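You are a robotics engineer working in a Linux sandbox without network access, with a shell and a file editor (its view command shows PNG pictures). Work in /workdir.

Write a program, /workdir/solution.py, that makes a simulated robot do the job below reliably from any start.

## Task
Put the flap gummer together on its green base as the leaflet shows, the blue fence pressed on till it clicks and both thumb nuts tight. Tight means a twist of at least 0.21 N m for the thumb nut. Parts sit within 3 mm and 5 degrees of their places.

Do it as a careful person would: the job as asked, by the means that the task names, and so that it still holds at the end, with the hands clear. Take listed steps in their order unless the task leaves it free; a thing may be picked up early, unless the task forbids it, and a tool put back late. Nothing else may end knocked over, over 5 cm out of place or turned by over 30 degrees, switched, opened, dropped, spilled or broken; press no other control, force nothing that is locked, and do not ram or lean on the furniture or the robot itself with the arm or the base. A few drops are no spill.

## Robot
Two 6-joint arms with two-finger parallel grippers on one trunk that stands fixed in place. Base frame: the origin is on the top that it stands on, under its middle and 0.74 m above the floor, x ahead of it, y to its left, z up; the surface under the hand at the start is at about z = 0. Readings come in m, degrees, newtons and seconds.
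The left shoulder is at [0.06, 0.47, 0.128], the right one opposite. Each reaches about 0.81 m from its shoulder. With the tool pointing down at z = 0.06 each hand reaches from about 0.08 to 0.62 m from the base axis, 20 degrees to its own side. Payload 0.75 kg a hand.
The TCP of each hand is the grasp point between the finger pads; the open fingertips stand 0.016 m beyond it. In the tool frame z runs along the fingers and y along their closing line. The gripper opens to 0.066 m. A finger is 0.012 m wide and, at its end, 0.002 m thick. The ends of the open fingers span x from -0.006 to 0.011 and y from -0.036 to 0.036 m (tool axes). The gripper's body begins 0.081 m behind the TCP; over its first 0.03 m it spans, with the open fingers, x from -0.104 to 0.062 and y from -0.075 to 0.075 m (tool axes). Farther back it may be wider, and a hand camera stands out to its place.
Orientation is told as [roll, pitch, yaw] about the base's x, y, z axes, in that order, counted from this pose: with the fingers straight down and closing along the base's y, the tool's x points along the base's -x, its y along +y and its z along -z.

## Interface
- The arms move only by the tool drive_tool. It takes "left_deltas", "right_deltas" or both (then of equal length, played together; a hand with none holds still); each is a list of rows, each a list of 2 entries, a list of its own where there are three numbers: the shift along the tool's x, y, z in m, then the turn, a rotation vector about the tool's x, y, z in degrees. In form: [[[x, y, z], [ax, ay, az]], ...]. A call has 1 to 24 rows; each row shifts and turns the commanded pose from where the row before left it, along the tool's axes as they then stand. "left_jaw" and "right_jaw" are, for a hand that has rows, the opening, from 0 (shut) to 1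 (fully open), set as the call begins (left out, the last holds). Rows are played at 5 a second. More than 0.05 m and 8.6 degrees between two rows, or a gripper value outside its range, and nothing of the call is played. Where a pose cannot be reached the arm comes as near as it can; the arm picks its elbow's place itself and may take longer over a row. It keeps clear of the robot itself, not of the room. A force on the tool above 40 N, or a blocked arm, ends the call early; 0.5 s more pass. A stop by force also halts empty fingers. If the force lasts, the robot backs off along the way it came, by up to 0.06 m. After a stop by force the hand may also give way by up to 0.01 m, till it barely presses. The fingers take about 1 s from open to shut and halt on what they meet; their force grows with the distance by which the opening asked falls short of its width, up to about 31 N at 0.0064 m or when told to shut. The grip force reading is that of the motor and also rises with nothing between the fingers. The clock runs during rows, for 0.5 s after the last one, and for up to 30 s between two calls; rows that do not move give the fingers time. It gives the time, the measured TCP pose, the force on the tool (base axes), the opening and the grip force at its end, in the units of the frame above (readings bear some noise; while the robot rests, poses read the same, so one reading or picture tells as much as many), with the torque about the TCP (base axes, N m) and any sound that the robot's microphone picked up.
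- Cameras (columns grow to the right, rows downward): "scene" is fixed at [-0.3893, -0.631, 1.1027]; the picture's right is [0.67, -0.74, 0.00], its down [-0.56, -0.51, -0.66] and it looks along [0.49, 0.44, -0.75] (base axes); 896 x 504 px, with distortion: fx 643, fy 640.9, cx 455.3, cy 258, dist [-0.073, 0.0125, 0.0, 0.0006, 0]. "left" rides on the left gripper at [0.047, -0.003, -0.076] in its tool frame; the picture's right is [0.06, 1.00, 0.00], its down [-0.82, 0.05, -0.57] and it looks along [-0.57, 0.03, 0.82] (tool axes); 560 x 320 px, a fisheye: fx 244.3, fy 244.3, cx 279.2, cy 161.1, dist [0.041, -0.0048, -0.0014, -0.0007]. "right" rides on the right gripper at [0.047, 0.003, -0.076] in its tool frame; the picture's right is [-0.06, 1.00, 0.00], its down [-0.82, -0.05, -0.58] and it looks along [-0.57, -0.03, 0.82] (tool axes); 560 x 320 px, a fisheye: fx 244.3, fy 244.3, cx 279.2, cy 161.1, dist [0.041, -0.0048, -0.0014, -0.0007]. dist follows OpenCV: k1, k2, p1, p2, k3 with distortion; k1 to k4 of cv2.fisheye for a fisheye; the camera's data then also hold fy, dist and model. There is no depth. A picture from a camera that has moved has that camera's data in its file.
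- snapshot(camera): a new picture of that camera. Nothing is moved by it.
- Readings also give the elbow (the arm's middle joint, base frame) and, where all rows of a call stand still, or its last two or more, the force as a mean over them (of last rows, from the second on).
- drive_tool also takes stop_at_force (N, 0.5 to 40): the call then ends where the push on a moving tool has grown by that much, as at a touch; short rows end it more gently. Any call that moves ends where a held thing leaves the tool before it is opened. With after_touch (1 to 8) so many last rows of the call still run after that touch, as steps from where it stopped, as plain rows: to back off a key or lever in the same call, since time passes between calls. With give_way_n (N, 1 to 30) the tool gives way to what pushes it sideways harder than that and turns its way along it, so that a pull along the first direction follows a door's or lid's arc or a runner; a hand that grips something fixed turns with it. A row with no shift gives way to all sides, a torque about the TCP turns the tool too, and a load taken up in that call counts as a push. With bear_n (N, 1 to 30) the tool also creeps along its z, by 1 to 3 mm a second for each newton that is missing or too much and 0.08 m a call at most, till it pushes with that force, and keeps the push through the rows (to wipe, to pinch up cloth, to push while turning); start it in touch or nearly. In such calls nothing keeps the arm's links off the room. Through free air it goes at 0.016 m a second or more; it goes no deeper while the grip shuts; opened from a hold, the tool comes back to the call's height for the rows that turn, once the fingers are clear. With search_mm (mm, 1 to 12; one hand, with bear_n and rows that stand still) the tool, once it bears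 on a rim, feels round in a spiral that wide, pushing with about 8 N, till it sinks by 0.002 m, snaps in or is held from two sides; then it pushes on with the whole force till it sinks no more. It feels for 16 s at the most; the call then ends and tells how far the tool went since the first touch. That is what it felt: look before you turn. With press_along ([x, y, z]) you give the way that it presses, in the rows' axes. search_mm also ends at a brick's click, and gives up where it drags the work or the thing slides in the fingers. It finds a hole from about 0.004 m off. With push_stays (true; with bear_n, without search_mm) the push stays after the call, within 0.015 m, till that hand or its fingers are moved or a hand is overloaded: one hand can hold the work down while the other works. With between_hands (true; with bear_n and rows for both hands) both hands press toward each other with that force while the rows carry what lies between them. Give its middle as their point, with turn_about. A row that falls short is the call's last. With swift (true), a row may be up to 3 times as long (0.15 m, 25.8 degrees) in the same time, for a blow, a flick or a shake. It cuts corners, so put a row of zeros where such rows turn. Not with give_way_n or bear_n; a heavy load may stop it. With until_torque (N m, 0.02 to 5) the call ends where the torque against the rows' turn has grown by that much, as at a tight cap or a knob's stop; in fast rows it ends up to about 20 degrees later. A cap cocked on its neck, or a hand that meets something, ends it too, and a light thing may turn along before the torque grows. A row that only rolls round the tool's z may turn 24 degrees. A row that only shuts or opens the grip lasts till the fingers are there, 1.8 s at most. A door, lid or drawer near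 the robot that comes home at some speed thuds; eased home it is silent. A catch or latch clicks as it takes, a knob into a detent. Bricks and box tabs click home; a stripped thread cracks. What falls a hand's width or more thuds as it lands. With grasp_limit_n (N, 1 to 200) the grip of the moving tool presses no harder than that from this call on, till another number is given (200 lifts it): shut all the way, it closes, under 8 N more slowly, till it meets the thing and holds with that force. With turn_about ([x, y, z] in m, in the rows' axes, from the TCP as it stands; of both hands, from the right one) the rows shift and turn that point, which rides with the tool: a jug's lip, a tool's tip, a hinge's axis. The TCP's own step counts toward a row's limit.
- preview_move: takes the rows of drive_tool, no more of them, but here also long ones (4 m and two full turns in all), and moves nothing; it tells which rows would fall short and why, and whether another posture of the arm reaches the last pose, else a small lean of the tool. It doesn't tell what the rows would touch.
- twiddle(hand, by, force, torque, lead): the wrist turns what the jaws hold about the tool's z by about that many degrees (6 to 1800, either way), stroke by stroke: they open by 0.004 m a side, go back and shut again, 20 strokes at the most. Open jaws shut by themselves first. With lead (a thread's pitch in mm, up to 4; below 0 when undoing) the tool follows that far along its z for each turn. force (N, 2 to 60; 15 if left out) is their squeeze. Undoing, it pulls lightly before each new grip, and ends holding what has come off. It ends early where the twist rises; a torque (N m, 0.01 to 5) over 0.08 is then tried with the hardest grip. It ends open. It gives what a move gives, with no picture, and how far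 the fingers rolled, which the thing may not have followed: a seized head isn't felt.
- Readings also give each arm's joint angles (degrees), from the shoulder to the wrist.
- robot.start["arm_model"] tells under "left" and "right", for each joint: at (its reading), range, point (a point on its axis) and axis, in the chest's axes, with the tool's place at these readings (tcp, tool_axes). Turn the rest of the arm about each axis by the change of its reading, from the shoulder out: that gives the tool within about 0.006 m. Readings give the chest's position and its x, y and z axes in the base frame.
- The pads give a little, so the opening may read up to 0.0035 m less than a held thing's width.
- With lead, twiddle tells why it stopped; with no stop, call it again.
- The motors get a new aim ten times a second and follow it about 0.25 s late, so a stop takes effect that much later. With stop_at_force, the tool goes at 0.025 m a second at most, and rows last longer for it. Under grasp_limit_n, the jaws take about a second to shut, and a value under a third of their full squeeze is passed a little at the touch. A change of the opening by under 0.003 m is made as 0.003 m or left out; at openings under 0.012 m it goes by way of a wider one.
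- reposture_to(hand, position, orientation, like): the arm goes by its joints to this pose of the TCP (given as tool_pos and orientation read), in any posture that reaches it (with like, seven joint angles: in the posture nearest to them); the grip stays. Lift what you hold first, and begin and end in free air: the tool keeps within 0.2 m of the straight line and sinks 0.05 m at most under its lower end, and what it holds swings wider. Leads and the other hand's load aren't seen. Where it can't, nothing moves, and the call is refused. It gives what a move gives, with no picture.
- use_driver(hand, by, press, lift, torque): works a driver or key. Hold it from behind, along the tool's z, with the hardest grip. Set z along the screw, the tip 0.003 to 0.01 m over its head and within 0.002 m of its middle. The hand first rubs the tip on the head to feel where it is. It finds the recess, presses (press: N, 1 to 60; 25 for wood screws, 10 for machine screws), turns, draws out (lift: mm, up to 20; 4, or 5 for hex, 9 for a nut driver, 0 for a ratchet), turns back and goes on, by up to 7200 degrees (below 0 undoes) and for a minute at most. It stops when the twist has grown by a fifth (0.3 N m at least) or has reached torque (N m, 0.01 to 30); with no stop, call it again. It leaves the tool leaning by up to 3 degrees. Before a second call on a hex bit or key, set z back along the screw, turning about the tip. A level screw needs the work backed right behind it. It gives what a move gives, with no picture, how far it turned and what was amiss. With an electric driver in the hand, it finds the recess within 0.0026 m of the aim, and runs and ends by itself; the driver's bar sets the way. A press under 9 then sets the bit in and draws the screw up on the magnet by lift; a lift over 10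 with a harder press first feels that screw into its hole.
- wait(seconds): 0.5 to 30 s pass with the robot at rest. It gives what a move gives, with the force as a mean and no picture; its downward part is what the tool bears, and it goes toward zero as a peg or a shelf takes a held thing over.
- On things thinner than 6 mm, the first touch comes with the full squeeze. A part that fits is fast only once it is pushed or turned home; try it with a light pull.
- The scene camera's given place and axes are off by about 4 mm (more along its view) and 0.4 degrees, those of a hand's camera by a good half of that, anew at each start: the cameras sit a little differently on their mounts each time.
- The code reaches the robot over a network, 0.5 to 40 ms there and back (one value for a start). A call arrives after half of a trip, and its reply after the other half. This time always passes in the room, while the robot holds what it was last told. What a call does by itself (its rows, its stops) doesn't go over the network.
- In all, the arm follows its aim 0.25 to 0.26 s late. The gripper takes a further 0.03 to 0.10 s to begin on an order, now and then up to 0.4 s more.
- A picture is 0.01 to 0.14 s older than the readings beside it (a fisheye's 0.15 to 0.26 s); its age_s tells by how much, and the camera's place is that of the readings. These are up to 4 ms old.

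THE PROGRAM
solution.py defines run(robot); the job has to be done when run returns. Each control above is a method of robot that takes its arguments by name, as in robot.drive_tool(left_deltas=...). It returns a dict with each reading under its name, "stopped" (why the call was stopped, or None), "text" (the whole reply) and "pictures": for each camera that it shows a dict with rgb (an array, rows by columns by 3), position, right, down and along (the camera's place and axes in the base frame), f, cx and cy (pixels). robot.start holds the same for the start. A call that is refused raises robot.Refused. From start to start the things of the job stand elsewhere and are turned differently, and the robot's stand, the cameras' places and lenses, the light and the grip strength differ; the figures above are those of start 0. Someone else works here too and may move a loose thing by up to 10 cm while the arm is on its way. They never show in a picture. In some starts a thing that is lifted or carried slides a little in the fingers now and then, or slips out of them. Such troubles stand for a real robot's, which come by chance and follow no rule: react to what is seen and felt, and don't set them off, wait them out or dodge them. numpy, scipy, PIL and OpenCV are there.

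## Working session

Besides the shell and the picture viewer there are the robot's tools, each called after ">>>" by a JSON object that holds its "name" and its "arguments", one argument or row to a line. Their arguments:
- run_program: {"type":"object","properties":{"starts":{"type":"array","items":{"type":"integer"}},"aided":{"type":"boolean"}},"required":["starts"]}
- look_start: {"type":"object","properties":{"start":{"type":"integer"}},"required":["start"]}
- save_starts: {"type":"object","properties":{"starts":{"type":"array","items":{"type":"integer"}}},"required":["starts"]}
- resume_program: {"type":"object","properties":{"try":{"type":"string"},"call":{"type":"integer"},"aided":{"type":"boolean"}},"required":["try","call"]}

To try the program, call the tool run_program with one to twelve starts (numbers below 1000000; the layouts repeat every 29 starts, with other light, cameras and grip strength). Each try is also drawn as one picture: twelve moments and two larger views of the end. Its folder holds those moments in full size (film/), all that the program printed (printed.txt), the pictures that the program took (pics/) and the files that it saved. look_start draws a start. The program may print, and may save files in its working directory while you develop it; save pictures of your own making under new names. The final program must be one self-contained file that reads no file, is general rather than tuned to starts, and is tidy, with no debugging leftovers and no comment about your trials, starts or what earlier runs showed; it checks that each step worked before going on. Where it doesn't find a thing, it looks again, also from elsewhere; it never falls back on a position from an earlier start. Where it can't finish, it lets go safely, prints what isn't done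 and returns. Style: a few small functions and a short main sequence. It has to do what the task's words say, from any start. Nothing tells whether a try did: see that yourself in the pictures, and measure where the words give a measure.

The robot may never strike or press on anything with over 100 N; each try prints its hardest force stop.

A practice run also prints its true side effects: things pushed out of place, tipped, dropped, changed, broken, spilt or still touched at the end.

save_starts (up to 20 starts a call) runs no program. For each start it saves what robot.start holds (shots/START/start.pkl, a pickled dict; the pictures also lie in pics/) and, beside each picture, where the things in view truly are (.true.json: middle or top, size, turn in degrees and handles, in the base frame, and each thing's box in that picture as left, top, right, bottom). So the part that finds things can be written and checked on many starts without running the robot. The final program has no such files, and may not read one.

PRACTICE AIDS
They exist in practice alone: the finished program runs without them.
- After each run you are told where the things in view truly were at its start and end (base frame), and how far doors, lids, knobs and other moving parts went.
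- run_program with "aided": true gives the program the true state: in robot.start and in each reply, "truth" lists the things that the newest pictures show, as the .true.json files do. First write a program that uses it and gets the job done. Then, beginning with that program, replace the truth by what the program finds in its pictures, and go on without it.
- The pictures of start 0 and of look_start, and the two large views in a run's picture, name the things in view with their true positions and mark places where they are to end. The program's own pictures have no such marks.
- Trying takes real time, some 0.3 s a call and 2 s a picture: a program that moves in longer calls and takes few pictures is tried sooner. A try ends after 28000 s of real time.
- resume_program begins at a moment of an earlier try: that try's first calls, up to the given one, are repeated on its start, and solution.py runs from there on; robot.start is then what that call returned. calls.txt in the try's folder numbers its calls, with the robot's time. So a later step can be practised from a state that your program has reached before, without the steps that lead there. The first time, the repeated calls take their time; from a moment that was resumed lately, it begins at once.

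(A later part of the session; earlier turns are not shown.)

```bash
cd /workdir && cat src/d_arm.py
```

```text
# ---------------------------------------------------------------- arms

STILL = [[0, 0, 0], [0, 0, 0]]
LIMITS = np.array([[-75.7, -40, 20, -85, 15, -168], [75.7, 79, 160, 85, 123, 168]]) * DEG


def hand_balls():
    """Balls that fill the shut hand, with some room to spare round its body: x, y, z, radius and the finger's side."""
    balls = [(x, y, -84, 19, 0) for x in (-7, 7) for y in np.linspace(-63, 63, 8)]
    balls += [(x, y, -101, 18, 0) for x in (-68, -83, -98) for y in (-11, 11)]
    balls += [(52, 0, -82, 15, 0), (40, 0, -98, 22, 0), (-5, 0, -114, 42, 0), (-85, 0, -122, 36, 0)]
    balls += [(0, 0, z, 42, 0) for z in (-150, -185, -220)]
    for z in (14.5, 11, 6, 0, -8, -18, -30, -43, -58):
        t = min((16 - z) / 61, 1.1)
        r = max(0.4 + 11 * t, 1.2)
        balls += [(x, s * (4 * t + r), z, r, s) for x in np.linspace(r - 4 - 16 * t, 10 + 16 * t - r, 3) for s in BOTH]
    return np.array(balls) * [MM, MM, MM, MM, 1]


HAND = hand_balls()


def about(axis, angles):
    """Rotation matrices about the y (1) or z (2) axis."""
    R = np.zeros(np.shape(angles) + (3, 3))
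    i, j = (axis + 1) % 3, (axis + 2) % 3
    R[..., axis, axis] = 1
    R[..., i, i] = R[..., j, j] = np.cos(angles)
    R[..., j, i] = np.sin(angles)
    R[..., i, j] = -R[..., j, i]
    return R


class Linkage:
    """An arm's geometry. Its six angles: swivel, upper arm from upright, elbow, forearm roll, wrist, hand roll."""

    def __init__(self, start, side):
        model = start['arm_model'][side]
        chain = np.array([model['point'][1], model['point'][3], model['point'][5], model['tcp']])
        self.shoulder = chain[0] + start['chest position']
        self.upper, self.fore, self.hand = norm(np.diff(chain, axis=0), axis=1)

    def joints(self, q):
        """Elbow, wrist and the forearm's axes."""
        swivel = about(2, q[..., 0])
        forearm = swivel @ about(1, q[..., 1] + q[..., 2])
        elbow = self.shoulder + self.upper * (swivel @ about(1, q[..., 1]))[..., 2]
        return elbow, elbow + self.fore * forearm[..., 2], forearm

    def forward(self, q):
        _, wrist, forearm = self.joints(q)
        T = np.tile(np.eye(4), q.shape[:-1] + (1, 1))
        T[..., :3, :3] = forearm @ about(2, q[..., 3]) @ about(1, q[..., 4]) @ about(2, q[..., 5])
        T[..., :3, 3] = wrist + self.hand * T[..., :3, 2]
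        return T

    def inverse(self, T):
        """Angles for tool poses; out of reach, the elbow comes out straight."""
        x, y, z = np.moveaxis(T[..., :3, 3] - self.hand * T[..., :3, 2] - self.shoulder, -1, 0)
        a, b = self.upper, self.fore
        elbow = np.arccos(np.clip((x * x + y * y + z * z - a * a - b * b) / (2 * a * b), -1, 1))
        upper = np.arctan2(np.hypot(x, y), z) - np.arctan2(b * np.sin(elbow), a + b * np.cos(elbow))
        swivel = np.arctan2(y, x)
        M = (about(2, swivel) @ about(1, upper + elbow)).swapaxes(-1, -2) @ T[..., :3, :3]
        return np.stack([swivel, upper, elbow, np.arctan2(M[..., 1, 2], M[..., 0, 2]),
                         np.arccos(np.clip(M[..., 2, 2], -1, 1)), np.arctan2(M[..., 2, 1], -M[..., 2, 0])], -1)

    def clearance(self, q, width, things, load=np.zeros((0, 3)), most=0.04):
        """The least gap to some things in each posture, for the arm and the points of a load in its hand."""
        tool, (elbow, wrist, _) = self.forward(q), self.joints(q)
        hand = np.vstack([HAND, np.pad(load, ((0, 0), (0, 2)))])
        local = hand[:, :3] + np.multiply.outer(width, np.outer(hand[:, 4], [0, 0.5, 0]))
        corner = self.shoulder + (about(2, q[:, 0]) @ about(1, q[:, 1] - 0.2))[..., 2] * 0.3
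        links = [corner, *(elbow + (wrist - elbow) * t for t in np.linspace(0, 0.85, 6))]
        balls = np.concatenate([local @ tool[:, :3, :3].swapaxes(1, 2) + tool[:, None, :3, 3], np.stack(links, 1)], 1)
        return clearance(balls, np.r_[hand[:, 3], [0.045] * len(links)], things, most)


def camera_pose(picture):
    u, _, v = np.linalg.svd(np.array([picture['right'], picture['down'], picture['along']]).T)
    T = pose(picture['position'])
    T[:3, :3] = u @ v
    return T


class Arm(Linkage):
    """One arm. The motors' angles are in read; q and tool are what they truly stand for."""

    def __init__(self, robot, side):
        super().__init__(robot.start, side)
        self.robot, self.side = robot, side
        self.offsets, self.sightings, self.postures = np.zeros(7), [], []
        self.take(robot.start)
        self.command, self.adrift, self.learned = self.read, True, np.zeros((2, 6))
        self.part = self.held = self.grip = self.span = None
        self.sounds = []
        picture = robot.start['pictures'][side]
        self.mount = inv(self.tool) @ camera_pose(picture)
        view = View(picture, self.mount)
        fingers = fit_pose(view, [(finger_shape(self.width), np.eye(4))], spread(3, 0.12))
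        self.mount = inv(fingers.pose) @ self.mount
        self.window = View(picture, self.mount, [(finger_shape(self.width), np.eye(4))])
        self.openness = np.minimum(cv2.distanceTransform(np.pad(self.window.clear, 1).astype(np.uint8), cv2.DIST_L2, 3) / 25, 1)

    def take(self, reply):
        turn = Rotation.from_euler('xyz', reply[self.side + '_orientation'], degrees=True).as_rotvec()
        self.read = self.inverse(pose(reply[self.side + '_tool_pos'], turn) @ DOWN)
        self.push, self.twist = reply[self.side + '_contact_force'][2], reply[self.side + '_wrist_torque'][2]
        self.width, self.reply = reply[self.side + '_width'], reply

    def error(self, q, offsets=None):
        """How far the joints are from their readings: a constant part, and a sag that grows with the reach."""
        offsets = self.offsets if offsets is None else offsets
        error = q * 0 + offsets[:6]
        error[..., 1] += offsets[6] * (np.sin(q[..., 1]) - 0.4)
        return error

    @property
    def q(self):
        return self.read + self.error(self.read)

    @property
    def tool(self):
        return self.forward(self.q)

    def room(self, q):
        """How far each joint is from the end of its range."""
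        return np.minimum(q - self.error(q) - LIMITS[0], LIMITS[1] - q + self.error(q))

    def allows(self, q):
        return self.room(q).min(-1) > 0

    def call(self, control, **arguments):
        """Use one of the robot's controls; gives why it stopped short, if it did."""
        try:
            self.take(getattr(self.robot, control)(**arguments))
        except self.robot.Refused as refusal:
            raise Trouble(f'{control} was refused: {refusal}')
        self.sounds.append(self.reply.get('heard') or '')
        why = self.reply['stopped'] or next((text for name, text in self.reply.items() if 'out of reach' in name), None)
        if why:
            self.lose_command()
        return why

    def heard(self, sound):
        return any(sound in text for text in self.sounds)

    def rows(self, aims):
        """Rows for drive_tool that lead the motors by the joints through some angles."""
        path = [self.command]
        for aim in aims:
            line = self.forward(np.linspace(path[-1], aim, 21))
            d = vector(inv(line[:-1]) @ line[1:]) * 20
            count = max(norm(d[:, :3], axis=1).max() / 0.042, norm(d[:, 3:], axis=1).max() / (8.2 * DEG))
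            path += list(np.linspace(path[-1], aim, int(count) + 2)[1:])
        poses = self.forward(np.array(path))
        return [[d[:3].tolist(), (d[3:] / DEG).tolist()] for d in (vector(inv(a) @ b) for a, b in zip(poses, poses[1:]))]

    def play(self, aims=(), hold=0, jaw=None, **options):
        """Aim the motors at these angles in turn, then stand for some rows."""
        rows = self.rows(aims) + [STILL] * hold
        if jaw is not None:
            options[self.side + '_jaw'] = float(min(jaw / 0.066, 1))
        for first in range(0, len(rows), 24):
            if why := self.call('drive_tool', **{self.side + '_deltas': rows[first:first + 24]}, **options):
                raise Trouble(f'the {self.side} arm stopped: {why}')
        self.command = aims[-1] if len(aims) else self.command
        if abs(self.command - self.read).max() > 6 * DEG:
            self.lose_command()
            raise Trouble(f'the {self.side} arm did not get where it was sent')

    def lead(self, q, way):
        """How far a motor's aim has to be ahead of its joint: against the load, and against friction on its way."""
        upper, fore = np.sin(q[..., 1, None]), np.sin(q[..., 1, None] + q[..., 2, None])
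        load = [0, 0.49, 0.12, 0, 0, 0] - upper * [0, 0.95, 0, 0, 0, 0] - fore * [0, 1.08, 0.77, 0, 0, 0]
        friction = [0.24, 0.4, 0.48, 0.12, 0.17, 0.28] + abs(upper) * [0, 0.53, 0, 0, 0, 0]
        return load * DEG + self.learned[0] + way * np.maximum(friction * DEG + self.learned[1], 0)

    def steer(self, postures, learn=False, **options):
        """Take the joints through some postures; in free air, learn from how short of the last one they end."""
        q = np.vstack([self.q, *postures])
        way = np.clip(np.diff(q, axis=0) * len(postures) / (0.05 * DEG), -1, 1)
        self.play(q[1:] - self.error(q[1:]) + self.lead(q[1:], way), **options)
        short = np.clip(q[-1] - self.q, -0.4 * DEG, 0.4 * DEG)
        if learn and not self.adrift:
            self.learned = np.clip(self.learned + 0.15 * np.array([short, short * way[-1]]), -0.5 * DEG, 0.5 * DEG)

    def lose_command(self):
        """After a call that moved the aim by itself: guess it from the readings, and from how hard the hand bears down."""
        down = np.clip((self.inverse(raised(self.tool, -2 * MM)) - self.q) / (0.05 * DEG), -1, 1)
        self.command, self.adrift = self.read + self.lead(self.q, down * np.clip(0.3 + self.push / 10, 0, 1)), True

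    def find_command(self):
        """In free air: make sure of the motors' aim by setting it anew."""
        if self.adrift:
            aim = self.forward(self.command)
            turn = Rotation.from_matrix((aim @ DOWN)[:3, :3]).as_euler('xyz', degrees=True)
            self.adrift = False
            self.call('reposture_to', hand=self.side, position=aim[:3, 3].tolist(), orientation=turn.tolist(),
                      like=self.reply[self.side + '_joint angles'])

    def glide(self, T, pace=8 * MM, learn=True, **options):
        """Go gently and straight to a pose."""
        d = vector(inv(self.tool) @ T)
        count = int(max(norm(d[:3]), norm(d[3:]) * 0.15) / pace) + 1
        q = self.inverse(np.array([self.tool @ step(d * k) for k in np.linspace(0, 1, count + 1)]))
        if (self.room(q[-1]) < np.array([-0.6, -2, -7, -20, -2, -6]) * DEG).any() or abs(np.diff(q, axis=0)).max() > 1:
            raise Trouble(f'the {self.side} arm does not reach')
        self.steer(q[1:], learn, **options)

    def trim(self, goal, held, tolerance):
        """Turn the wrist's joints, which move finest, till a dip would bring a held frame to a goal."""
        for _ in range(5):
            q, change = self.q, np.zeros(6)
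            for _ in range(2):
                frames = self.forward(q + change + np.eye(7, 6, -1) * 1e-4) @ held
                misses = vector(inv(goal) @ frames)[:, [0, 1, 2, 5]] * [1, 1, 1, 0.06]
                slopes = (misses[1:] - misses[0]).T / 1e-4 * [0, 1, 0, 1, 1, 1]
                change -= np.linalg.solve(slopes.T @ slopes + np.eye(6) * 1e-4, slopes.T @ misses[0])
            change[1] = 0
            say('      trim', (change / DEG).round(2), (slopes @ change / MM).round(1))  # dev
            if norm((slopes @ change)[[0, 1, 3]]) < tolerance:
                break
            self.steer([q + np.clip(change, -2 * DEG, 2 * DEG)], learn=True, hold=1)

    def dip(self, depth, learn=False):
        """Lower the hand by the upper arm alone, which adds no error to the side."""
        turn = depth / norm(self.tool[:2, 3] - self.shoulder[:2]) * np.eye(6)[1]
        self.steer(np.linspace(self.q, self.q + turn, int(abs(depth) / (4 * MM)) + 2)[1:], learn)

    def roll(self, angle, pace, **options):
        """Roll the hand to an angle, pace degrees a row; gives why it stopped short, if it did."""
        turn = (angle - self.command[5]) / DEG
        count = int(abs(turn) / pace) + 1
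        self.command = np.r_[self.command[:5], angle]
        return self.call('drive_tool', **{self.side + '_deltas': [[[0, 0, 0], [0, 0, turn / count]]] * count + [STILL]}, **options)

    def bear(self, force, rows, **options):
        """Press straight down, going as far as that takes it."""
        below = self.inverse(raised(self.tool, -0.02))
        way = unit(apply(inv(self.forward(self.read)), self.forward(below - self.error(below))[:3, 3]))
        self.call('drive_tool', **{self.side + '_deltas': [STILL] * rows}, bear_n=force, press_along=way.tolist(), **options)
        self.lose_command()
        say('      bear', force, options, brief(self.reply, self.side))  # dev

    def look(self):
        picture = self.robot.snapshot(camera=self.side)['pictures'][self.side]
        return View(picture, self.tool @ self.mount, [(finger_shape(self.width), self.tool)])

    def note(self, view, fit):
        """Keep a sighting of the base, in place of any from much the same posture."""
        slopes = vector(inv(fit.pose) @ self.forward(self.q + np.eye(6) * 1e-4) @ inv(self.tool) @ fit.pose).T / 1e-4
        noise = inv(fit.information + np.eye(6) * 100) + slopes @ slopes.T * (0.2 * DEG) ** 2 + np.eye(6) * 1e-7
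        self.sightings = [s for s in self.sightings if abs(s[0] - self.read).max() > 0.1]
        self.sightings.append((self.read, inv(self.tool) @ fit.pose, inv(np.linalg.cholesky(noise))))

    def misses(self, offsets, base):
        """How badly offsets and a pose of the base explain the sightings, in standard deviations."""
        prior = offsets / np.array([1.5, 1.5, 1.5, 2.5, 2.5, 2.5, 1]) / DEG
        if not self.sightings:
            return prior
        read, seen, weight = map(np.array, zip(*self.sightings))
        misses = np.einsum('nij,nj->ni', weight, vector(inv(self.forward(read + self.error(read, offsets)) @ seen) @ base))
        return np.r_[prior, (misses / (1 + (misses ** 2).sum(1, keepdims=True) / 30) ** 0.25).ravel()]


def calibrate(arms, base):
    """Fit both arms' joint offsets and the base's place to all sightings of the base; gives that place."""
    def misses(x):
        return np.concatenate([arm.misses(own, flat(x[0], x[1], 0, x[2])) for arm, own in zip(arms, x[3:].reshape(2, -1))])

    x = least_squares(misses, np.r_[base[:2, 3], heading(base), arms[0].offsets, arms[1].offsets], x_scale=0.01, max_nfev=10).x
    arms[0].offsets, arms[1].offsets = x[3:].reshape(2, -1)
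    return flat(x[0], x[1], 0, x[2])
```

```bash
cd /workdir && cat src/f_bench.py src/g_plan.py; cat spy.py
```

```text
# ---------------------------------------------------------------- the bench

LEVERS = np.array([0.45, 0.45, 0.3, 0.2, 0.2, 0.14])


class Part(Thing):
    def __init__(self, kind, T):
        super().__init__(kind.shape, T)
        self.kind, self.seat = kind, None

    @property
    def middle(self):
        return self.pose[:3, 3]


class Bench:
    """The arms, and all that is known of what lies around them."""

    def __init__(self, robot):
        self.robot, self.random = robot, np.random.default_rng(0)
        self.arms = [Arm(robot, side) for side in ('left', 'right')]
        self.room, self.base, self.parts, self.headroom, self.busy = Room(self.arms), None, [], 0.16, None
        self.lost = {}
        picture = robot.start['pictures']['scene']
        self.scene = View(picture, camera_pose(picture))
        self.room.chart(self.scene)

    def loose(self, kind=None):
        return [part for part in self.parts if not part.seat and kind in (None, part.kind)]

    def filled(self, seat):
        return any(part.seat is seat for part in self.parts)

    def forget(self, part):
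        self.parts.remove(part)
        self.lost[part.kind] = part.middle

    def built(self, base=None, but=None):
        """The base and what sits on it, as shapes and poses."""
        base = self.base if base is None else base
        return [(BASE.shape, base), *((part.shape, base @ part.seat.pose) for part in self.parts if part.seat not in (None, but))]

    def lying(self, but=None):
        held = [arm.part for arm in self.arms]
        return [part for part in self.loose() if part is not but and part not in held]

    def bodies(self, near, but=None):
        """Shapes and poses that may hide what lies at a point."""
        bodies = self.built() + [(part.shape, part.pose) for part in self.lying(but)]
        return [(shape, T) for shape, T in bodies if norm(T[:2, 3] - near[:2]) < 0.13 + norm(shape.high[:2])]

    def obstacles(self, but=None, floor=-4 * MM):
        built = [] if self.base is None else [Thing(*body) for body in self.built()]
        return [level_at(floor), *self.room.things, *built, *self.lying(but)]

    def route(self, arm, goal, width):
        """Postures that lead to a goal by a short way that keeps well clear of everything."""
        things, load = self.obstacles(floor=self.headroom), apply(arm.held, arm.part.shape.dots) if arm.part else np.zeros((0, 3))
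        ways = arm.forward(arm.q + self.random.uniform(-0.6, 1.6, (150, 1)).clip(0, 1) * (goal - arm.q))
        ways[:, :2, 3] += (arm.shoulder[:2] - ways[:, :2, 3]) * self.random.uniform(-0.1, 0.3, (150, 1))
        ways[:, 2, 3] += self.random.uniform(0.02, 0.18, 150)
        nodes = arm.inverse(ways)
        nodes = nodes[arm.allows(nodes)]
        nodes = np.vstack([arm.q, goal, nodes[arm.clearance(nodes, width, things, load) > 0.025][:30]])
        length = norm((nodes[:, None] - nodes) * LEVERS, axis=-1) + 1e-3
        cost, gaps = length + 0.05, {}
        while True:
            before, path = dijkstra(cost, indices=1, return_predecessors=True)[1], [0]
            while path[-1] != 1:
                path.append(before[path[-1]])
            legs = list(zip(path, path[1:]))
            if all(leg in gaps for leg in legs):
                break
            for i, j in set(legs) - set(gaps):
                gap = arm.clearance(np.linspace(nodes[i], nodes[j], int(length[i, j] / 0.015) + 3), width, things, load)
                gaps[i, j] = gaps[j, i] = gap
                cost[i, j] = cost[j, i] = cost[i, j] + length[i, j] * 20 * np.mean((np.maximum(0.03 - gap, 0) / 0.02) ** 3)
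        gap = np.concatenate([gaps[leg] for leg in legs])
        if gap.min() < min(0, gap[0] - 5 * MM):
            raise Trouble(f'no clear way for the {arm.side} arm')
        return nodes[path[1:]]

    def travel(self, arm, goal, jaw=None):
        """Take an arm to a posture, with the other one out of the way."""
        self.park(self.arms[arm is self.arms[0]])
        self.swing(arm, goal, jaw)

    def swing(self, arm, goal, jaw=None):
        arm.find_command()
        arm.steer(self.route(arm, goal, max(arm.width, jaw or 0)), jaw=jaw, hold=1)

    def park(self, arm):
        if abs(arm.tool[1, 3]) < 0.37 or arm.tool[2, 3] < 0.2:
            goal = arm.inverse(flat(0.33, 0.87 * arm.shoulder[1], 0.25) @ DOWN)
            self.swing(arm, np.r_[goal[:5], np.clip(arm.q[5], -1, 1)])

    def outlooks(self, arm):
        """Postures high over the table with the hand pointing down."""
        swivels = np.sign(arm.shoulder[1]) * np.arange(-73, 18, 15) * DEG
        tools = [flat(*arm.shoulder[:2], 0.23, swivel) @ flat(reach, yaw=roll * DEG) @ DOWN
                 for swivel in swivels for reach in (0.26, 0.34, 0.42) for roll in range(-160, 161, 40)]
        q = arm.inverse(np.array(tools))
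        q = q[arm.allows(q)]
        return q[arm.clearance(q, 0.066, self.obstacles()) > 0.03]

    def look_over(self, points, wanted, arms=None):
        """Look from a new posture that shows much of some points. Gives the arm, its view and how well each shows."""
        choices = []
        for arm in arms or self.arms:
            q = self.outlooks(arm)
            local = (points - arm.forward(q)[:, None, :3, 3]) @ arm.forward(q)[:, :3, :3]
            pixels = arm.window.project(local).astype(np.float32)
            shown = cv2.remap(arm.openness, pixels, None, cv2.INTER_NEAREST)
            shown *= np.minimum(0.37 / norm(local - arm.mount[:3, 3], axis=-1), 1) ** 5
            gain = shown @ wanted / (1 + 0.5 * norm((q - arm.q) * LEVERS, axis=1))
            for earlier in arm.postures:
                gain *= 1 - 0.8 * np.exp(-(norm((q - earlier) * LEVERS, axis=1) / 0.15) ** 2)
            best = gain.argmax()
            choices.append((gain[best] * (1.0 if arm is self.busy else 0.7), arm, q[best], shown[best]))
        _, arm, q, shown = max(choices, key=lambda choice: choice[0])
        self.busy, arm.postures = arm, [*arm.postures[-15:], q]
        self.travel(arm, q, jaw=0.066)
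        return arm, arm.look(), shown

    def patch(self, middle, reach):
        """Points on the table within reach of a point and of an arm."""
        cells = self.room.cells[::7, ::7].reshape(-1, 3)
        reached = np.any([norm(cells[:, :2] - arm.shoulder[:2], axis=1) < 0.66 for arm in self.arms], axis=0)
        cells = cells[reached & (norm(cells[:, :2] - middle[:2], axis=1) < reach) & (cells[:, 0] > -0.05)]
        return cells[clearance(cells[:, None], 0, self.room.things) > 0]


# ---------------------------------------------------------------- finding things

def fit_base(bench, view, T, doubt, around=()):
    """Fit the base near the pose T, with those parts on it that have no play."""
    bodies, around = [(BASE.shape, T)], list(around)
    for part in bench.parts:
        if part.seat:
            (around if part.kind in (PAN, GUMMER, RUBBER, NUT) else bodies).append((part.shape, T @ part.seat.pose))
    fit = fit_pose(view, bodies, doubt, around, coarse=False)
    for _ in range(2):
        if fit.share < 0.72:
            again = fit_pose(view, [(shape, fit.pose @ inv(T) @ at) for shape, at in bodies], doubt, around)
            fit = max(fit, again, key=lambda fit: fit.share)
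    return fit


def find_base(bench):
    """Find the base, and from several views of it learn how far each arm's joints are from their readings."""
    guesses = spot(bench.scene, BASE, np.array([0.3, 0.0]), 0.4)
    aim = guesses[0][1] if guesses else None
    for arm in bench.arms:
        for _ in range(12):
            points = bench.patch(np.array([0.3, 0.0]), 0.3) if aim is None else apply(aim, BASE.shape.dots[::10])
            _, view, _ = bench.look_over(points, np.ones(len(points)), [arm])
            for _, T in spot(view, BASE, points.mean(0), 0.3, 1):
                fit = fit_base(bench, view, T, spread(9, 2.5))
                fit = fit_pose(view, [(BASE.shape, fit.pose)], spread(4, 1), coarse=False)
                if fit.share > 0.6 and fit.count > 150:
                    arm.note(view, fit)
                    aim = bench.base = calibrate(bench.arms, fit.pose)
            if len(arm.sightings) >= 4:
                break
        else:
            raise Trouble(f'the {arm.side} hand does not see the green base')


def level(kind, T):
    """The pose T without the tilt that a part at rest cannot have."""
    return flat(*T[:3, 3], heading(T)) @ pose(turn=(0, -np.arcsin(T[2, 0]) * kind.rolls, 0))


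def recognise(bench, view, kind, T, but=None):
    """Fit a part that was spotted at T; the fit's quality is 0 unless it is convincing."""
    ways = (0, np.pi) if kind.symmetry == 1 else (0,)
    around = bench.bodies(T[:3, 3], but)
    if kind.rolls:
        fit = fit_part(view, kind, T, around, 4, 14, 7, ways)
        fit = fit_part(view, kind, level(kind, fit.pose), around, 2, 6, 4)
    else:
        fit = fit_part(view, kind, T, around, 4 + 4 * (kind is REST), 3, 0.7, ways)
    fit.quality = fit.share * fit.colour ** 0.5 * min(fit.count / 60, 1) ** 0.5 * (fit.share > 0.62 and fit.colour > 0.25)
    return fit


def claimed(bench, kind, T):
    """Whether a known part of the same colour lies at this place."""
    alike = [Thing(part.shape, bench.base @ part.seat.pose) if part.seat else part
             for part in bench.parts if part.kind.colour == kind.colour]
    return clearance(T[None, None, :3, 3] + UP * (kind.face[2] / 2 - kind.rise), 0, alike)[0] < 6 * MM


def missing(bench, kind):
    return kind.count - sum(part.kind is kind for part in bench.parts)


def gather(bench, views, kinds, middle, reach):
    """Add the parts of these kinds that show best in some views, as far as any are missing."""
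    for kind in kinds:
        rollers = [(part.shape, part.pose) for part in bench.lying() if part.kind.rolls]
        spots = [(score, view, T) for view in views if missing(bench, kind)
                 for score, T in spot(view, kind, middle, reach, covers=rollers)]
        spots = [found for found in sorted(spots, key=lambda found: -found[0]) if not claimed(bench, kind, found[2])]
        fits, tried = [], []
        for score, view, T in spots:
            if sum(norm(T[:2, 3] - at) < 0.02 for at in tried) < 3 and len(tried) < 6 + 4 * missing(bench, kind):
                tried.append(T[:2, 3])
                fit = recognise(bench, view, kind, T)
                fits.append((fit.quality * score, level(kind, fit.pose)))
        for quality, T in sorted(fits, key=lambda fit: -fit[0]):
            if quality > 0.2 and missing(bench, kind) and not claimed(bench, kind, T):
                bench.parts.append(Part(kind, T))


def survey(bench):
    """Look over all the table around the base, chart it and find the parts."""
    views, middle = [], bench.base[:3, 3]
    points = bench.patch(middle, 0.58)
    unseen = np.ones(len(points))
    while unseen.mean() > 0.05 and len(views) < 24:
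        _, view, shown = bench.look_over(points, unseen)
        unseen *= 1 - 0.9 * shown
        views.append(view)
        bench.room.chart(view)
        unseen *= clearance(points[:, None], 0, bench.room.things) > 0
    gather(bench, views, KINDS, middle, 0.6)
    bench.room.erase([Thing(BASE.shape, bench.base), *bench.parts])
    bench.headroom = 0.035


def search(bench, kind, near, reaches=(0.13, 0.3, 0.6)):
    """Look for a missing part, in ever wider circles round a point. Gives whether it was found."""
    count = missing(bench, kind)
    for reach in reaches:
        points = bench.patch(near, reach)
        unseen = np.ones(len(points))
        for _ in range(3 + int(40 * reach ** 2)):
            _, view, shown = bench.look_over(points, unseen)
            unseen *= 1 - 0.7 * shown
            gather(bench, [view], [kind], near, reach + 0.05)
            if missing(bench, kind) < count:
                return True
    return False


# ---------------------------------------------------------------- planning

LIFT = 0.06


def ease(arm, tools, rise, opening, things):
    """How easily the arm holds each of some poses and goes straight up from it: 0 at best, -inf if it cannot."""
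    heights = np.linspace(0, rise, int(rise / 0.035) + 2)
    q = arm.inverse(np.stack([raised(tools, height) for height in heights], -3))
    room = arm.room(q).min(-2) / DEG
    able = (room.min(-1) > 0) & (np.ptp(q[..., 5], axis=-1) < 1)
    q, opening = q[able], np.broadcast_to(opening, able.shape)[able].repeat(len(heights))
    gap = arm.clearance(q.reshape(-1, 6), opening, things, most=5 * MM).reshape(len(q), len(heights)).min(1)
    strain = (np.maximum([2.5, 0, 25, 0, 4, 18] - room[able], 0) / [1.2, 1, 12, 1, 3, 15]).sum(1)
    score = np.full(able.shape, -np.inf)
    score[able] = np.where(gap > 0, -(3.5 - gap / MM * 0.7) ** 2 - strain ** 2, -np.inf)
    return score


def opening(width):
    return np.minimum(width + 18 * MM, 66 * MM)


def picking(arm, kind, poses, things, grips=slice(None), turns=slice(None)):
    """Ease of picking a part up from each pose, with each turn of its symmetry and each grip."""
    tools = poses[:, None, None] @ kind.turns[turns, None] @ kind.grips[grips]
    return ease(arm, tools, LIFT, opening(kind.widths[grips]), things) + kind.turn_merit[turns, None]


def putting(arm, kind, poses, rise, things, grips=slice(None)):
    """Ease of putting a part down at each pose with each grip."""
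    return ease(arm, poses[:, None] @ kind.grips[grips], rise, kind.widths[grips] + 8 * MM, things)


class Move:
    """Which arm carries a part, by which turn and grip, and to where: a seat, or else a pose on the table."""

    def __init__(self, score, arm=None, part=None, turn=0, grip=0, goal=None, seat=None):
        self.score, self.arm, self.part, self.turn, self.grip, self.goal, self.seat = score, arm, part, turn, grip, goal, seat


def best_of(moves):
    return max([Move(-np.inf), *moves], key=lambda move: move.score)


def scatter(bench, kind, points):
    """Poses of a part that stands at each point, turned at random, and its dots."""
    poses = np.array([flat(*at, bench.random.uniform(-np.pi, np.pi)) for at in points + UP * kind.rise])
    return poses, kind.shape.dots @ poses[:, :3, :3].swapaxes(1, 2) + poses[:, None, :3, 3]


def free_spots(bench, kind, things, aside):
    """Poses at which a part can lie, and how good each is: on bare table or, for a moment, on a board of the gummer."""
    cells = bench.patch(bench.base[:3, 3], 0.5)
    cells = cells[bench.room.room_at(cells) > 0.02]
    odds = 0.15 + np.exp(-(cells[:, 1] / 0.12) ** 2)
    at = bench.random.choice(cells, 1500, p=odds / odds.sum()) + bench.random.uniform(-0.018, 0.018, (1500, 3)) * [1, 1, 0]
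    poses, dots = scatter(bench, kind, at)
    gap = np.minimum(bench.room.room_at(dots).min(1), clearance(dots, 0, things[1:]) - 5 * MM)
    spots, scores = [poses[gap > 0.01]], [-((0.03 - gap[gap > 0.01].clip(max=0.03)) / 0.012) ** 2]
    for board in [part for part in bench.parts if part.seat and part.kind in (FEED, DELIVERY) and not aside]:
        top = bench.base @ board.seat.pose @ flat(z=board.kind.face[2])
        poses, dots = scatter(bench, kind, apply(top, bench.random.uniform(-1, 1, (150, 3)) * [0.03, 0.004, 0]))
        fits = (abs(apply(inv(top), dots)[..., 1]).max(1) < 0.022) & (clearance(dots + 5 * MM * UP, 0, things) > 4 * MM)
        spots, scores = [*spots, poses[fits]], [*scores, np.full(fits.sum(), -3)]
    return np.concatenate(spots), np.concatenate(scores)


def to_come(bench, kind):
    """What will stand on the base by the time the last part of a kind is needed."""
    last = max(index for index, seat in enumerate(LEAFLET) if seat.kind is kind)
    return [Thing(BASE.shape, bench.base), *(Thing(seat.kind.shape, bench.base @ seat.pose) for seat in LEAFLET[:last])]


def plan(bench, part, seat, things, direct=True):
    """The best next move of a part toward its seat: straight there, or by way of a free spot on the table."""
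    kind, moves, first, last = part.kind, [], {}, {}
    seats = bench.base @ seat.pose @ (kind.turns if kind is NUT else kind.turns[:1])
    for arm in bench.arms:
        first[arm] = picking(arm, kind, part.pose[None], things)[0] + kind.merit
        last[arm] = putting(arm, kind, seats, seat.hover, things, kind.seating)
        totals = first[arm][:, None, kind.seating] + last[arm]
        turn, at, grip = np.unravel_index(totals.argmax(), totals.shape)
        moves += direct * [Move(totals.max(), arm, part, turn, kind.seating[grip], seats[at], seat)]
        last[arm] = last[arm].max(0) + kind.merit[kind.seating]
    if best_of(moves).score > max(scores.max() for scores in last.values()) - 5:
        return best_of(moves)
    spots, onward = free_spots(bench, kind, things, not direct)
    fixed = [thing for thing in things if not isinstance(thing, Part)] + ([] if direct else to_come(bench, kind))
    ahead = [np.full(len(spots), -60)]
    for arm, scores in last.items():
        grips = np.argsort(-scores)[:8 if kind is not NUT else 1]
        again = picking(arm, kind, spots, fixed, kind.seating[grips], slice(kind.symmetry))
        ahead.append((again.max(1) + scores[grips]).max(1))
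    onward = onward + np.max(ahead, axis=0) - 3 - 2 * norm(spots[:, :2, 3] - bench.base[:2, 3], axis=1)
    best = np.argsort(-onward)[:250]
    for arm, picks in first.items():
        grips = np.argsort(-picks.max(0))[:12]
        totals = putting(arm, kind, spots[best], LIFT, things, grips) + picks.max(0)[grips] + onward[best, None]
        at, grip = np.unravel_index(totals.argmax(), totals.shape)
        moves.append(Move(totals.max(), arm, part, picks[:, grips[grip]].argmax(), grips[grip], spots[best[at]]))
    return best_of(moves)


def hemmed_in(bench, part):
    """Whether a part would be much harder to take once the parts before it are built up."""
    now, later = (max((picking(arm, part.kind, part.pose[None], things) + part.kind.merit).max() for arm in bench.arms)
                  for things in (bench.obstacles(part), bench.obstacles(part) + to_come(bench, part.kind)))
    return later < now - 6


def lying_on(bench, thing):
    """The loose parts that lie on a thing, or reach well over it."""
    length, width, _ = (thing.shape.high - thing.shape.low) / MM
    middle = (thing.shape.high + thing.shape.low) / 2 * [1, 1, 0]
    above = Thing(Shape(slab(length, width, -100, 200, 'white')), thing.pose @ pose(middle))
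    return [part for part in bench.lying(thing) if part.kind is not REST and part.middle[2] > thing.pose[2, 3] + 5 * MM
            and clearance(apply(part.pose, part.shape.dots * [1, 0.3, 1])[None], 0, [above])[0] < -2 * MM]


def set_aside(bench, part):
    """The best move that takes a part out of the way, or else what lies on it."""
    part = [*lying_on(bench, part), part][0]
    return plan(bench, part, next(seat for seat in LEAFLET if seat.kind is part.kind), bench.obstacles(part), direct=False)


def next_move(bench, seat):
    """What to carry next so as to fill a seat: a part for it, or one that is in the way."""
    on_base = lying_on(bench, Thing(BASE.shape, bench.base))
    parts = [part for part in on_base if part.kind is seat.kind] or bench.loose(seat.kind)
    if not parts:
        raise Trouble(f'no {seat.kind.name} is to be seen')
    best = best_of(plan(bench, part, seat, bench.obstacles(part)) for part in parts)
    part = best.part or parts[0]
    near = [other for other in bench.loose() if other.kind is not REST and norm(other.middle - bench.base[:3, 3]) < 0.28]
    hemmed = [other for other in near if seat is LEAFLET[0] and hemmed_in(bench, other)]
    for other in on_base + hemmed + lying_on(bench, part):
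        move = set_aside(bench, other)
        if move.part and other is not part:
            return move
    if best.score < -20:
        for other in sorted(bench.lying(part), key=lambda other: norm(other.middle - part.middle))[:3]:
            things = [thing for thing in bench.obstacles(part) if thing is not other]
            if other.kind is not REST and plan(bench, part, seat, things).score > best.score + 10:
                move = set_aside(bench, other)
                if move.part:
                    return move
    return best

# ---- development only: logs every call
import pickle as _pickle, time as _time, traceback as _tb, io as _io, zlib as _zlib, base64 as _b64
np.set_printoptions(suppress=True, linewidth=200)
SPY = None
STATE = None
CHECK = {}
def say(*items):
    out = []
    for it in items:
        if isinstance(it, np.ndarray) and it.shape == (4, 4):
            v = vector(it); out.append('[%.1f %.1f %.1f | %.1f %.1f %.1f]' % (*(v[:3] / MM), *(v[3:] / DEG)))
        else: out.append(str(it))
    print('%4d' % (len(SPY.log) + SPY.first if SPY else 0), *out)
def brief(r, side):
    extra = {k: v for k, v in r.items() if v is not None and not k.startswith(('chest', 'left', 'right')) and k not in ('text', 't', 'truth', 'pictures')}
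    return 'F %s %s' % (r[side + '_contact_force'], extra or '')
STEPS = [*((fill, seat) for seat in LEAFLET), *((tighten, seat) for seat in LEAFLET if seat.kind is NUT)]
def checkpoint(bench, seat, work):
    if SPY is None: return
    r = bench.room
    CHECK[STEPS.index((work, seat))] = dict(call=len(SPY.log) + SPY.first, base=bench.base, lost={k.name: v for k, v in bench.lost.items()},
        parts=[(p.kind.name, p.pose, LEAFLET.index(p.seat) if p.seat else None) for p in bench.parts],
        arms=[{k: getattr(a, k).copy() if hasattr(getattr(a, k), 'copy') else getattr(a, k) for k in ('offsets', 'sightings', 'command', 'adrift', 'learned', 'mount', 'read', 'width')} for a in bench.arms],
        bare=np.packbits(r.bare), known=np.packbits(r.known), corner=r.corner, sheets=[t.pose for t in r.things[len(r.robot) + 1:]])
def restore(robot, st, start):
    robot.start = dict(start, **{k: v for k, v in robot.start.items() if k not in ('pictures', 'arm_model')})
    now = robot.start; robot.start = start
    b = Bench(robot); robot.start = now; r = b.room
    b.base, b.headroom = st['base'], 0.035
    KN = {k.name: k for k in KINDS}
    for name, T, seat in st['parts']:
        b.parts.append(Part(KN[name], T)); b.parts[-1].seat = None if seat is None else LEAFLET[seat]
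    for a, d in zip(b.arms, st['arms']):
        a.take(now); a.__dict__.update(d)
    n = r.bare.size
    r.bare = np.unpackbits(st['bare'])[:n].reshape(r.bare.shape) > 0; r.known = np.unpackbits(st['known'])[:n].reshape(r.bare.shape) > 0
    r.corner = st['corner']; r.erase([])
    walls = Shape(box(0, 1000, -3000, 1000, -1000, 2000, 'table'), box(-3000, 1000, 0, 1000, -1000, 2000, 'table'))
    r.things = [*r.robot, Thing(walls, flat(*r.corner)), *(Thing(Shape(box(0, 100, -212, 212, 0, 305, 'white')), T) for T in st['sheets'])]
    return b
class Spy:
    def __init__(s, robot):
        s.robot, s.start, s.Refused, s.log, s.first = robot, robot.start, robot.Refused, [], 0
    def __getattr__(s, name):
        def call(**kw):
            try:
                r = getattr(s.robot, name)(**kw)
            except s.Refused as e:
                s.log.append((name, kw, 'refused: %s' % e)); print('REFUSED', name, e); raise
            s.log.append((name, kw, r))
            if r.get('stopped') or any('sound' in k or 'heard' in k for k in r): say('!!', name, brief(r, kw.get('hand') or ('left' if 'left_deltas' in kw else 'right')))
            return r
        return call
FITS = []
_fit_pose = fit_pose
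def fit_pose(view, bodies, doubt, around=(), coarse=True):
    fit = _fit_pose(view, bodies, doubt, around, coarse)
    if SPY is not None and view.fisheye:
        import sys
        names = {id(k.shape): k.name for k in (*KINDS, BASE)}
        pack = lambda bs: [(names.get(id(s)), T) for s, T in bs]
        f = sys._getframe(1); who = [f.f_code.co_name, f.f_back.f_code.co_name]
        FITS.append(dict(n=getattr(view, 'n', 0), who=who, camera=view.pose, tool=view.hiding[0][1] if view.hiding else None, bodies=pack(bodies), around=pack(around), doubt=doubt, coarse=coarse, pose=fit.pose, share=fit.share, count=fit.count))
    return fit
_look = Arm.look
def _look2(self):
    v = _look(self); v.n = len(SPY.log) if SPY else 0
    return v
Arm.look = _look2
_run = run
def run(robot):
    global SPY
    SPY = Spy(robot); start = robot.start
    try:
        if STATE:
            st, start, first, last = _pickle.loads(_zlib.decompress(_b64.b64decode(STATE))); SPY.first = st['call']
            resumed(restore(SPY, st, start), first, last)
        else:
            _run(SPY)
    except Exception:
        print(_tb.format_exc())
    finally:
        print(' ' * 1500 + 'cpu', round(_time.process_time()), 'calls', len(SPY.log))
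        _pickle.dump((start, SPY.log), open('log.pkl', 'wb')); _pickle.dump(CHECK, open('check.pkl', 'wb')); _pickle.dump(FITS, open('fits.pkl', 'wb'))
def resumed(bench, first, last):
    for work, seat in STEPS[first:last]:
        insist(bench, work, seat)
    stand_back(bench)
```

```bash
cd /workdir && ls runs | tr '\n' ' '; cat ins.py; cat seg.sh; du -sh runs; df -h . | tail -1
```

```text
002_start1 004_start2 005_start0 006_start27 007_start0 007_start27 008_start0 008_start1 008_start12 008_start13 008_start15 008_start18 008_start19 008_start20 008_start22 008_start24 008_start25 008_start6 009_start0 010_start1 010_start6 011_start0 012_start1 012_start6 013_start4 014_start4 015_start4 016_start0 016_start1 016_start12 016_start19 016_start22 016_start6 017_start1 017_start12 017_start22 017_start6 018_start22 019_start22 """ins.py RUN...: one line for each insertion"""
import sys,re,glob
for pat in sys.argv[1:]:
  for d in sorted(glob.glob(f'/workdir/runs/{pat}*')):
    print('==',d.split('/')[-1]); cur=''
    for l in open(d+'/printed.txt'):
        l=l.rstrip(); w=l.split()
        if not w: continue
        v=re.search(r'\[([-\d. ]+)\| ([-\d. ]+)\]',l); v=[float(x) for x in (v[1]+v[2]).split()] if v else None
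        F=re.search(r'F \[.*?, .*?, (.*?)\]',l)
        if 'MOVE' in l:
            if cur: print(cur)
            cur=f"{w[0]} {w[3][:4] if w[2] in('bearing','paste','paper','tie','thumb') else w[2][:4]} {w[4][0]} {w[6]} {w[7]}"
        elif 'WIDE' in l: cur+=' WIDE'
        elif 'over entry' in l: cur+=' ^'
        elif 'relay' in cur and 'lowered' in l: cur=re.sub(r' v\S*$','',cur)+f' v{v[2]}'
        elif 'dipped' in l: cur+=f' d({v[0]},{v[1]})'
        elif 'lowered' in l: cur=re.sub(r' v\S*$','',cur)+f' v{v[2]}'
        elif ' bear ' in l: cur+=' S' if 'search' in l.split('F [')[0] else ' b'+w[2]
        elif 'caught' in l: cur+=f' c({v[0]},{v[1]},{v[2]})'
        elif 'heard' in l and '!!' in l: cur+=' <'+re.search(r"'heard': '(.*?)'",l)[1][:12]+'>'
        elif 'check' in l and v: cur+=' | '+' '.join(w[2:])
        elif 'twists' in l: cur+=' '+' '.join(w[2:])
        elif ' nut 0' in l and v: cur+=f' {v[2]}'
        elif 'stroke' in l: cur+='!' if 'True' in l else ','
        elif not w[0].isdigit() and not l.startswith('  ') or w[0]=='cpu': cur+='\n   *** '+l.strip()[:110]
    print(cur)
#!/bin/sh
awk -v a=$2 -v b=$3 '($1+0>=a && $1+0<=b) || ($1+0==0 && p) {print; p=1; next} {p=0}' /workdir/runs/$1/printed.txt | grep -v "${4:-trim\|follow\|!!\| bear \|  base }" | sed "s/{'stopped': 'stopped in row [0-9]* ([a-z]* hand): \([^;]*\);.*/\1/; s/{.*since the first touch/{/" | cut -c1-170
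2.7G	runs
/dev/vda        252G  4.3G   77G   6% /
```

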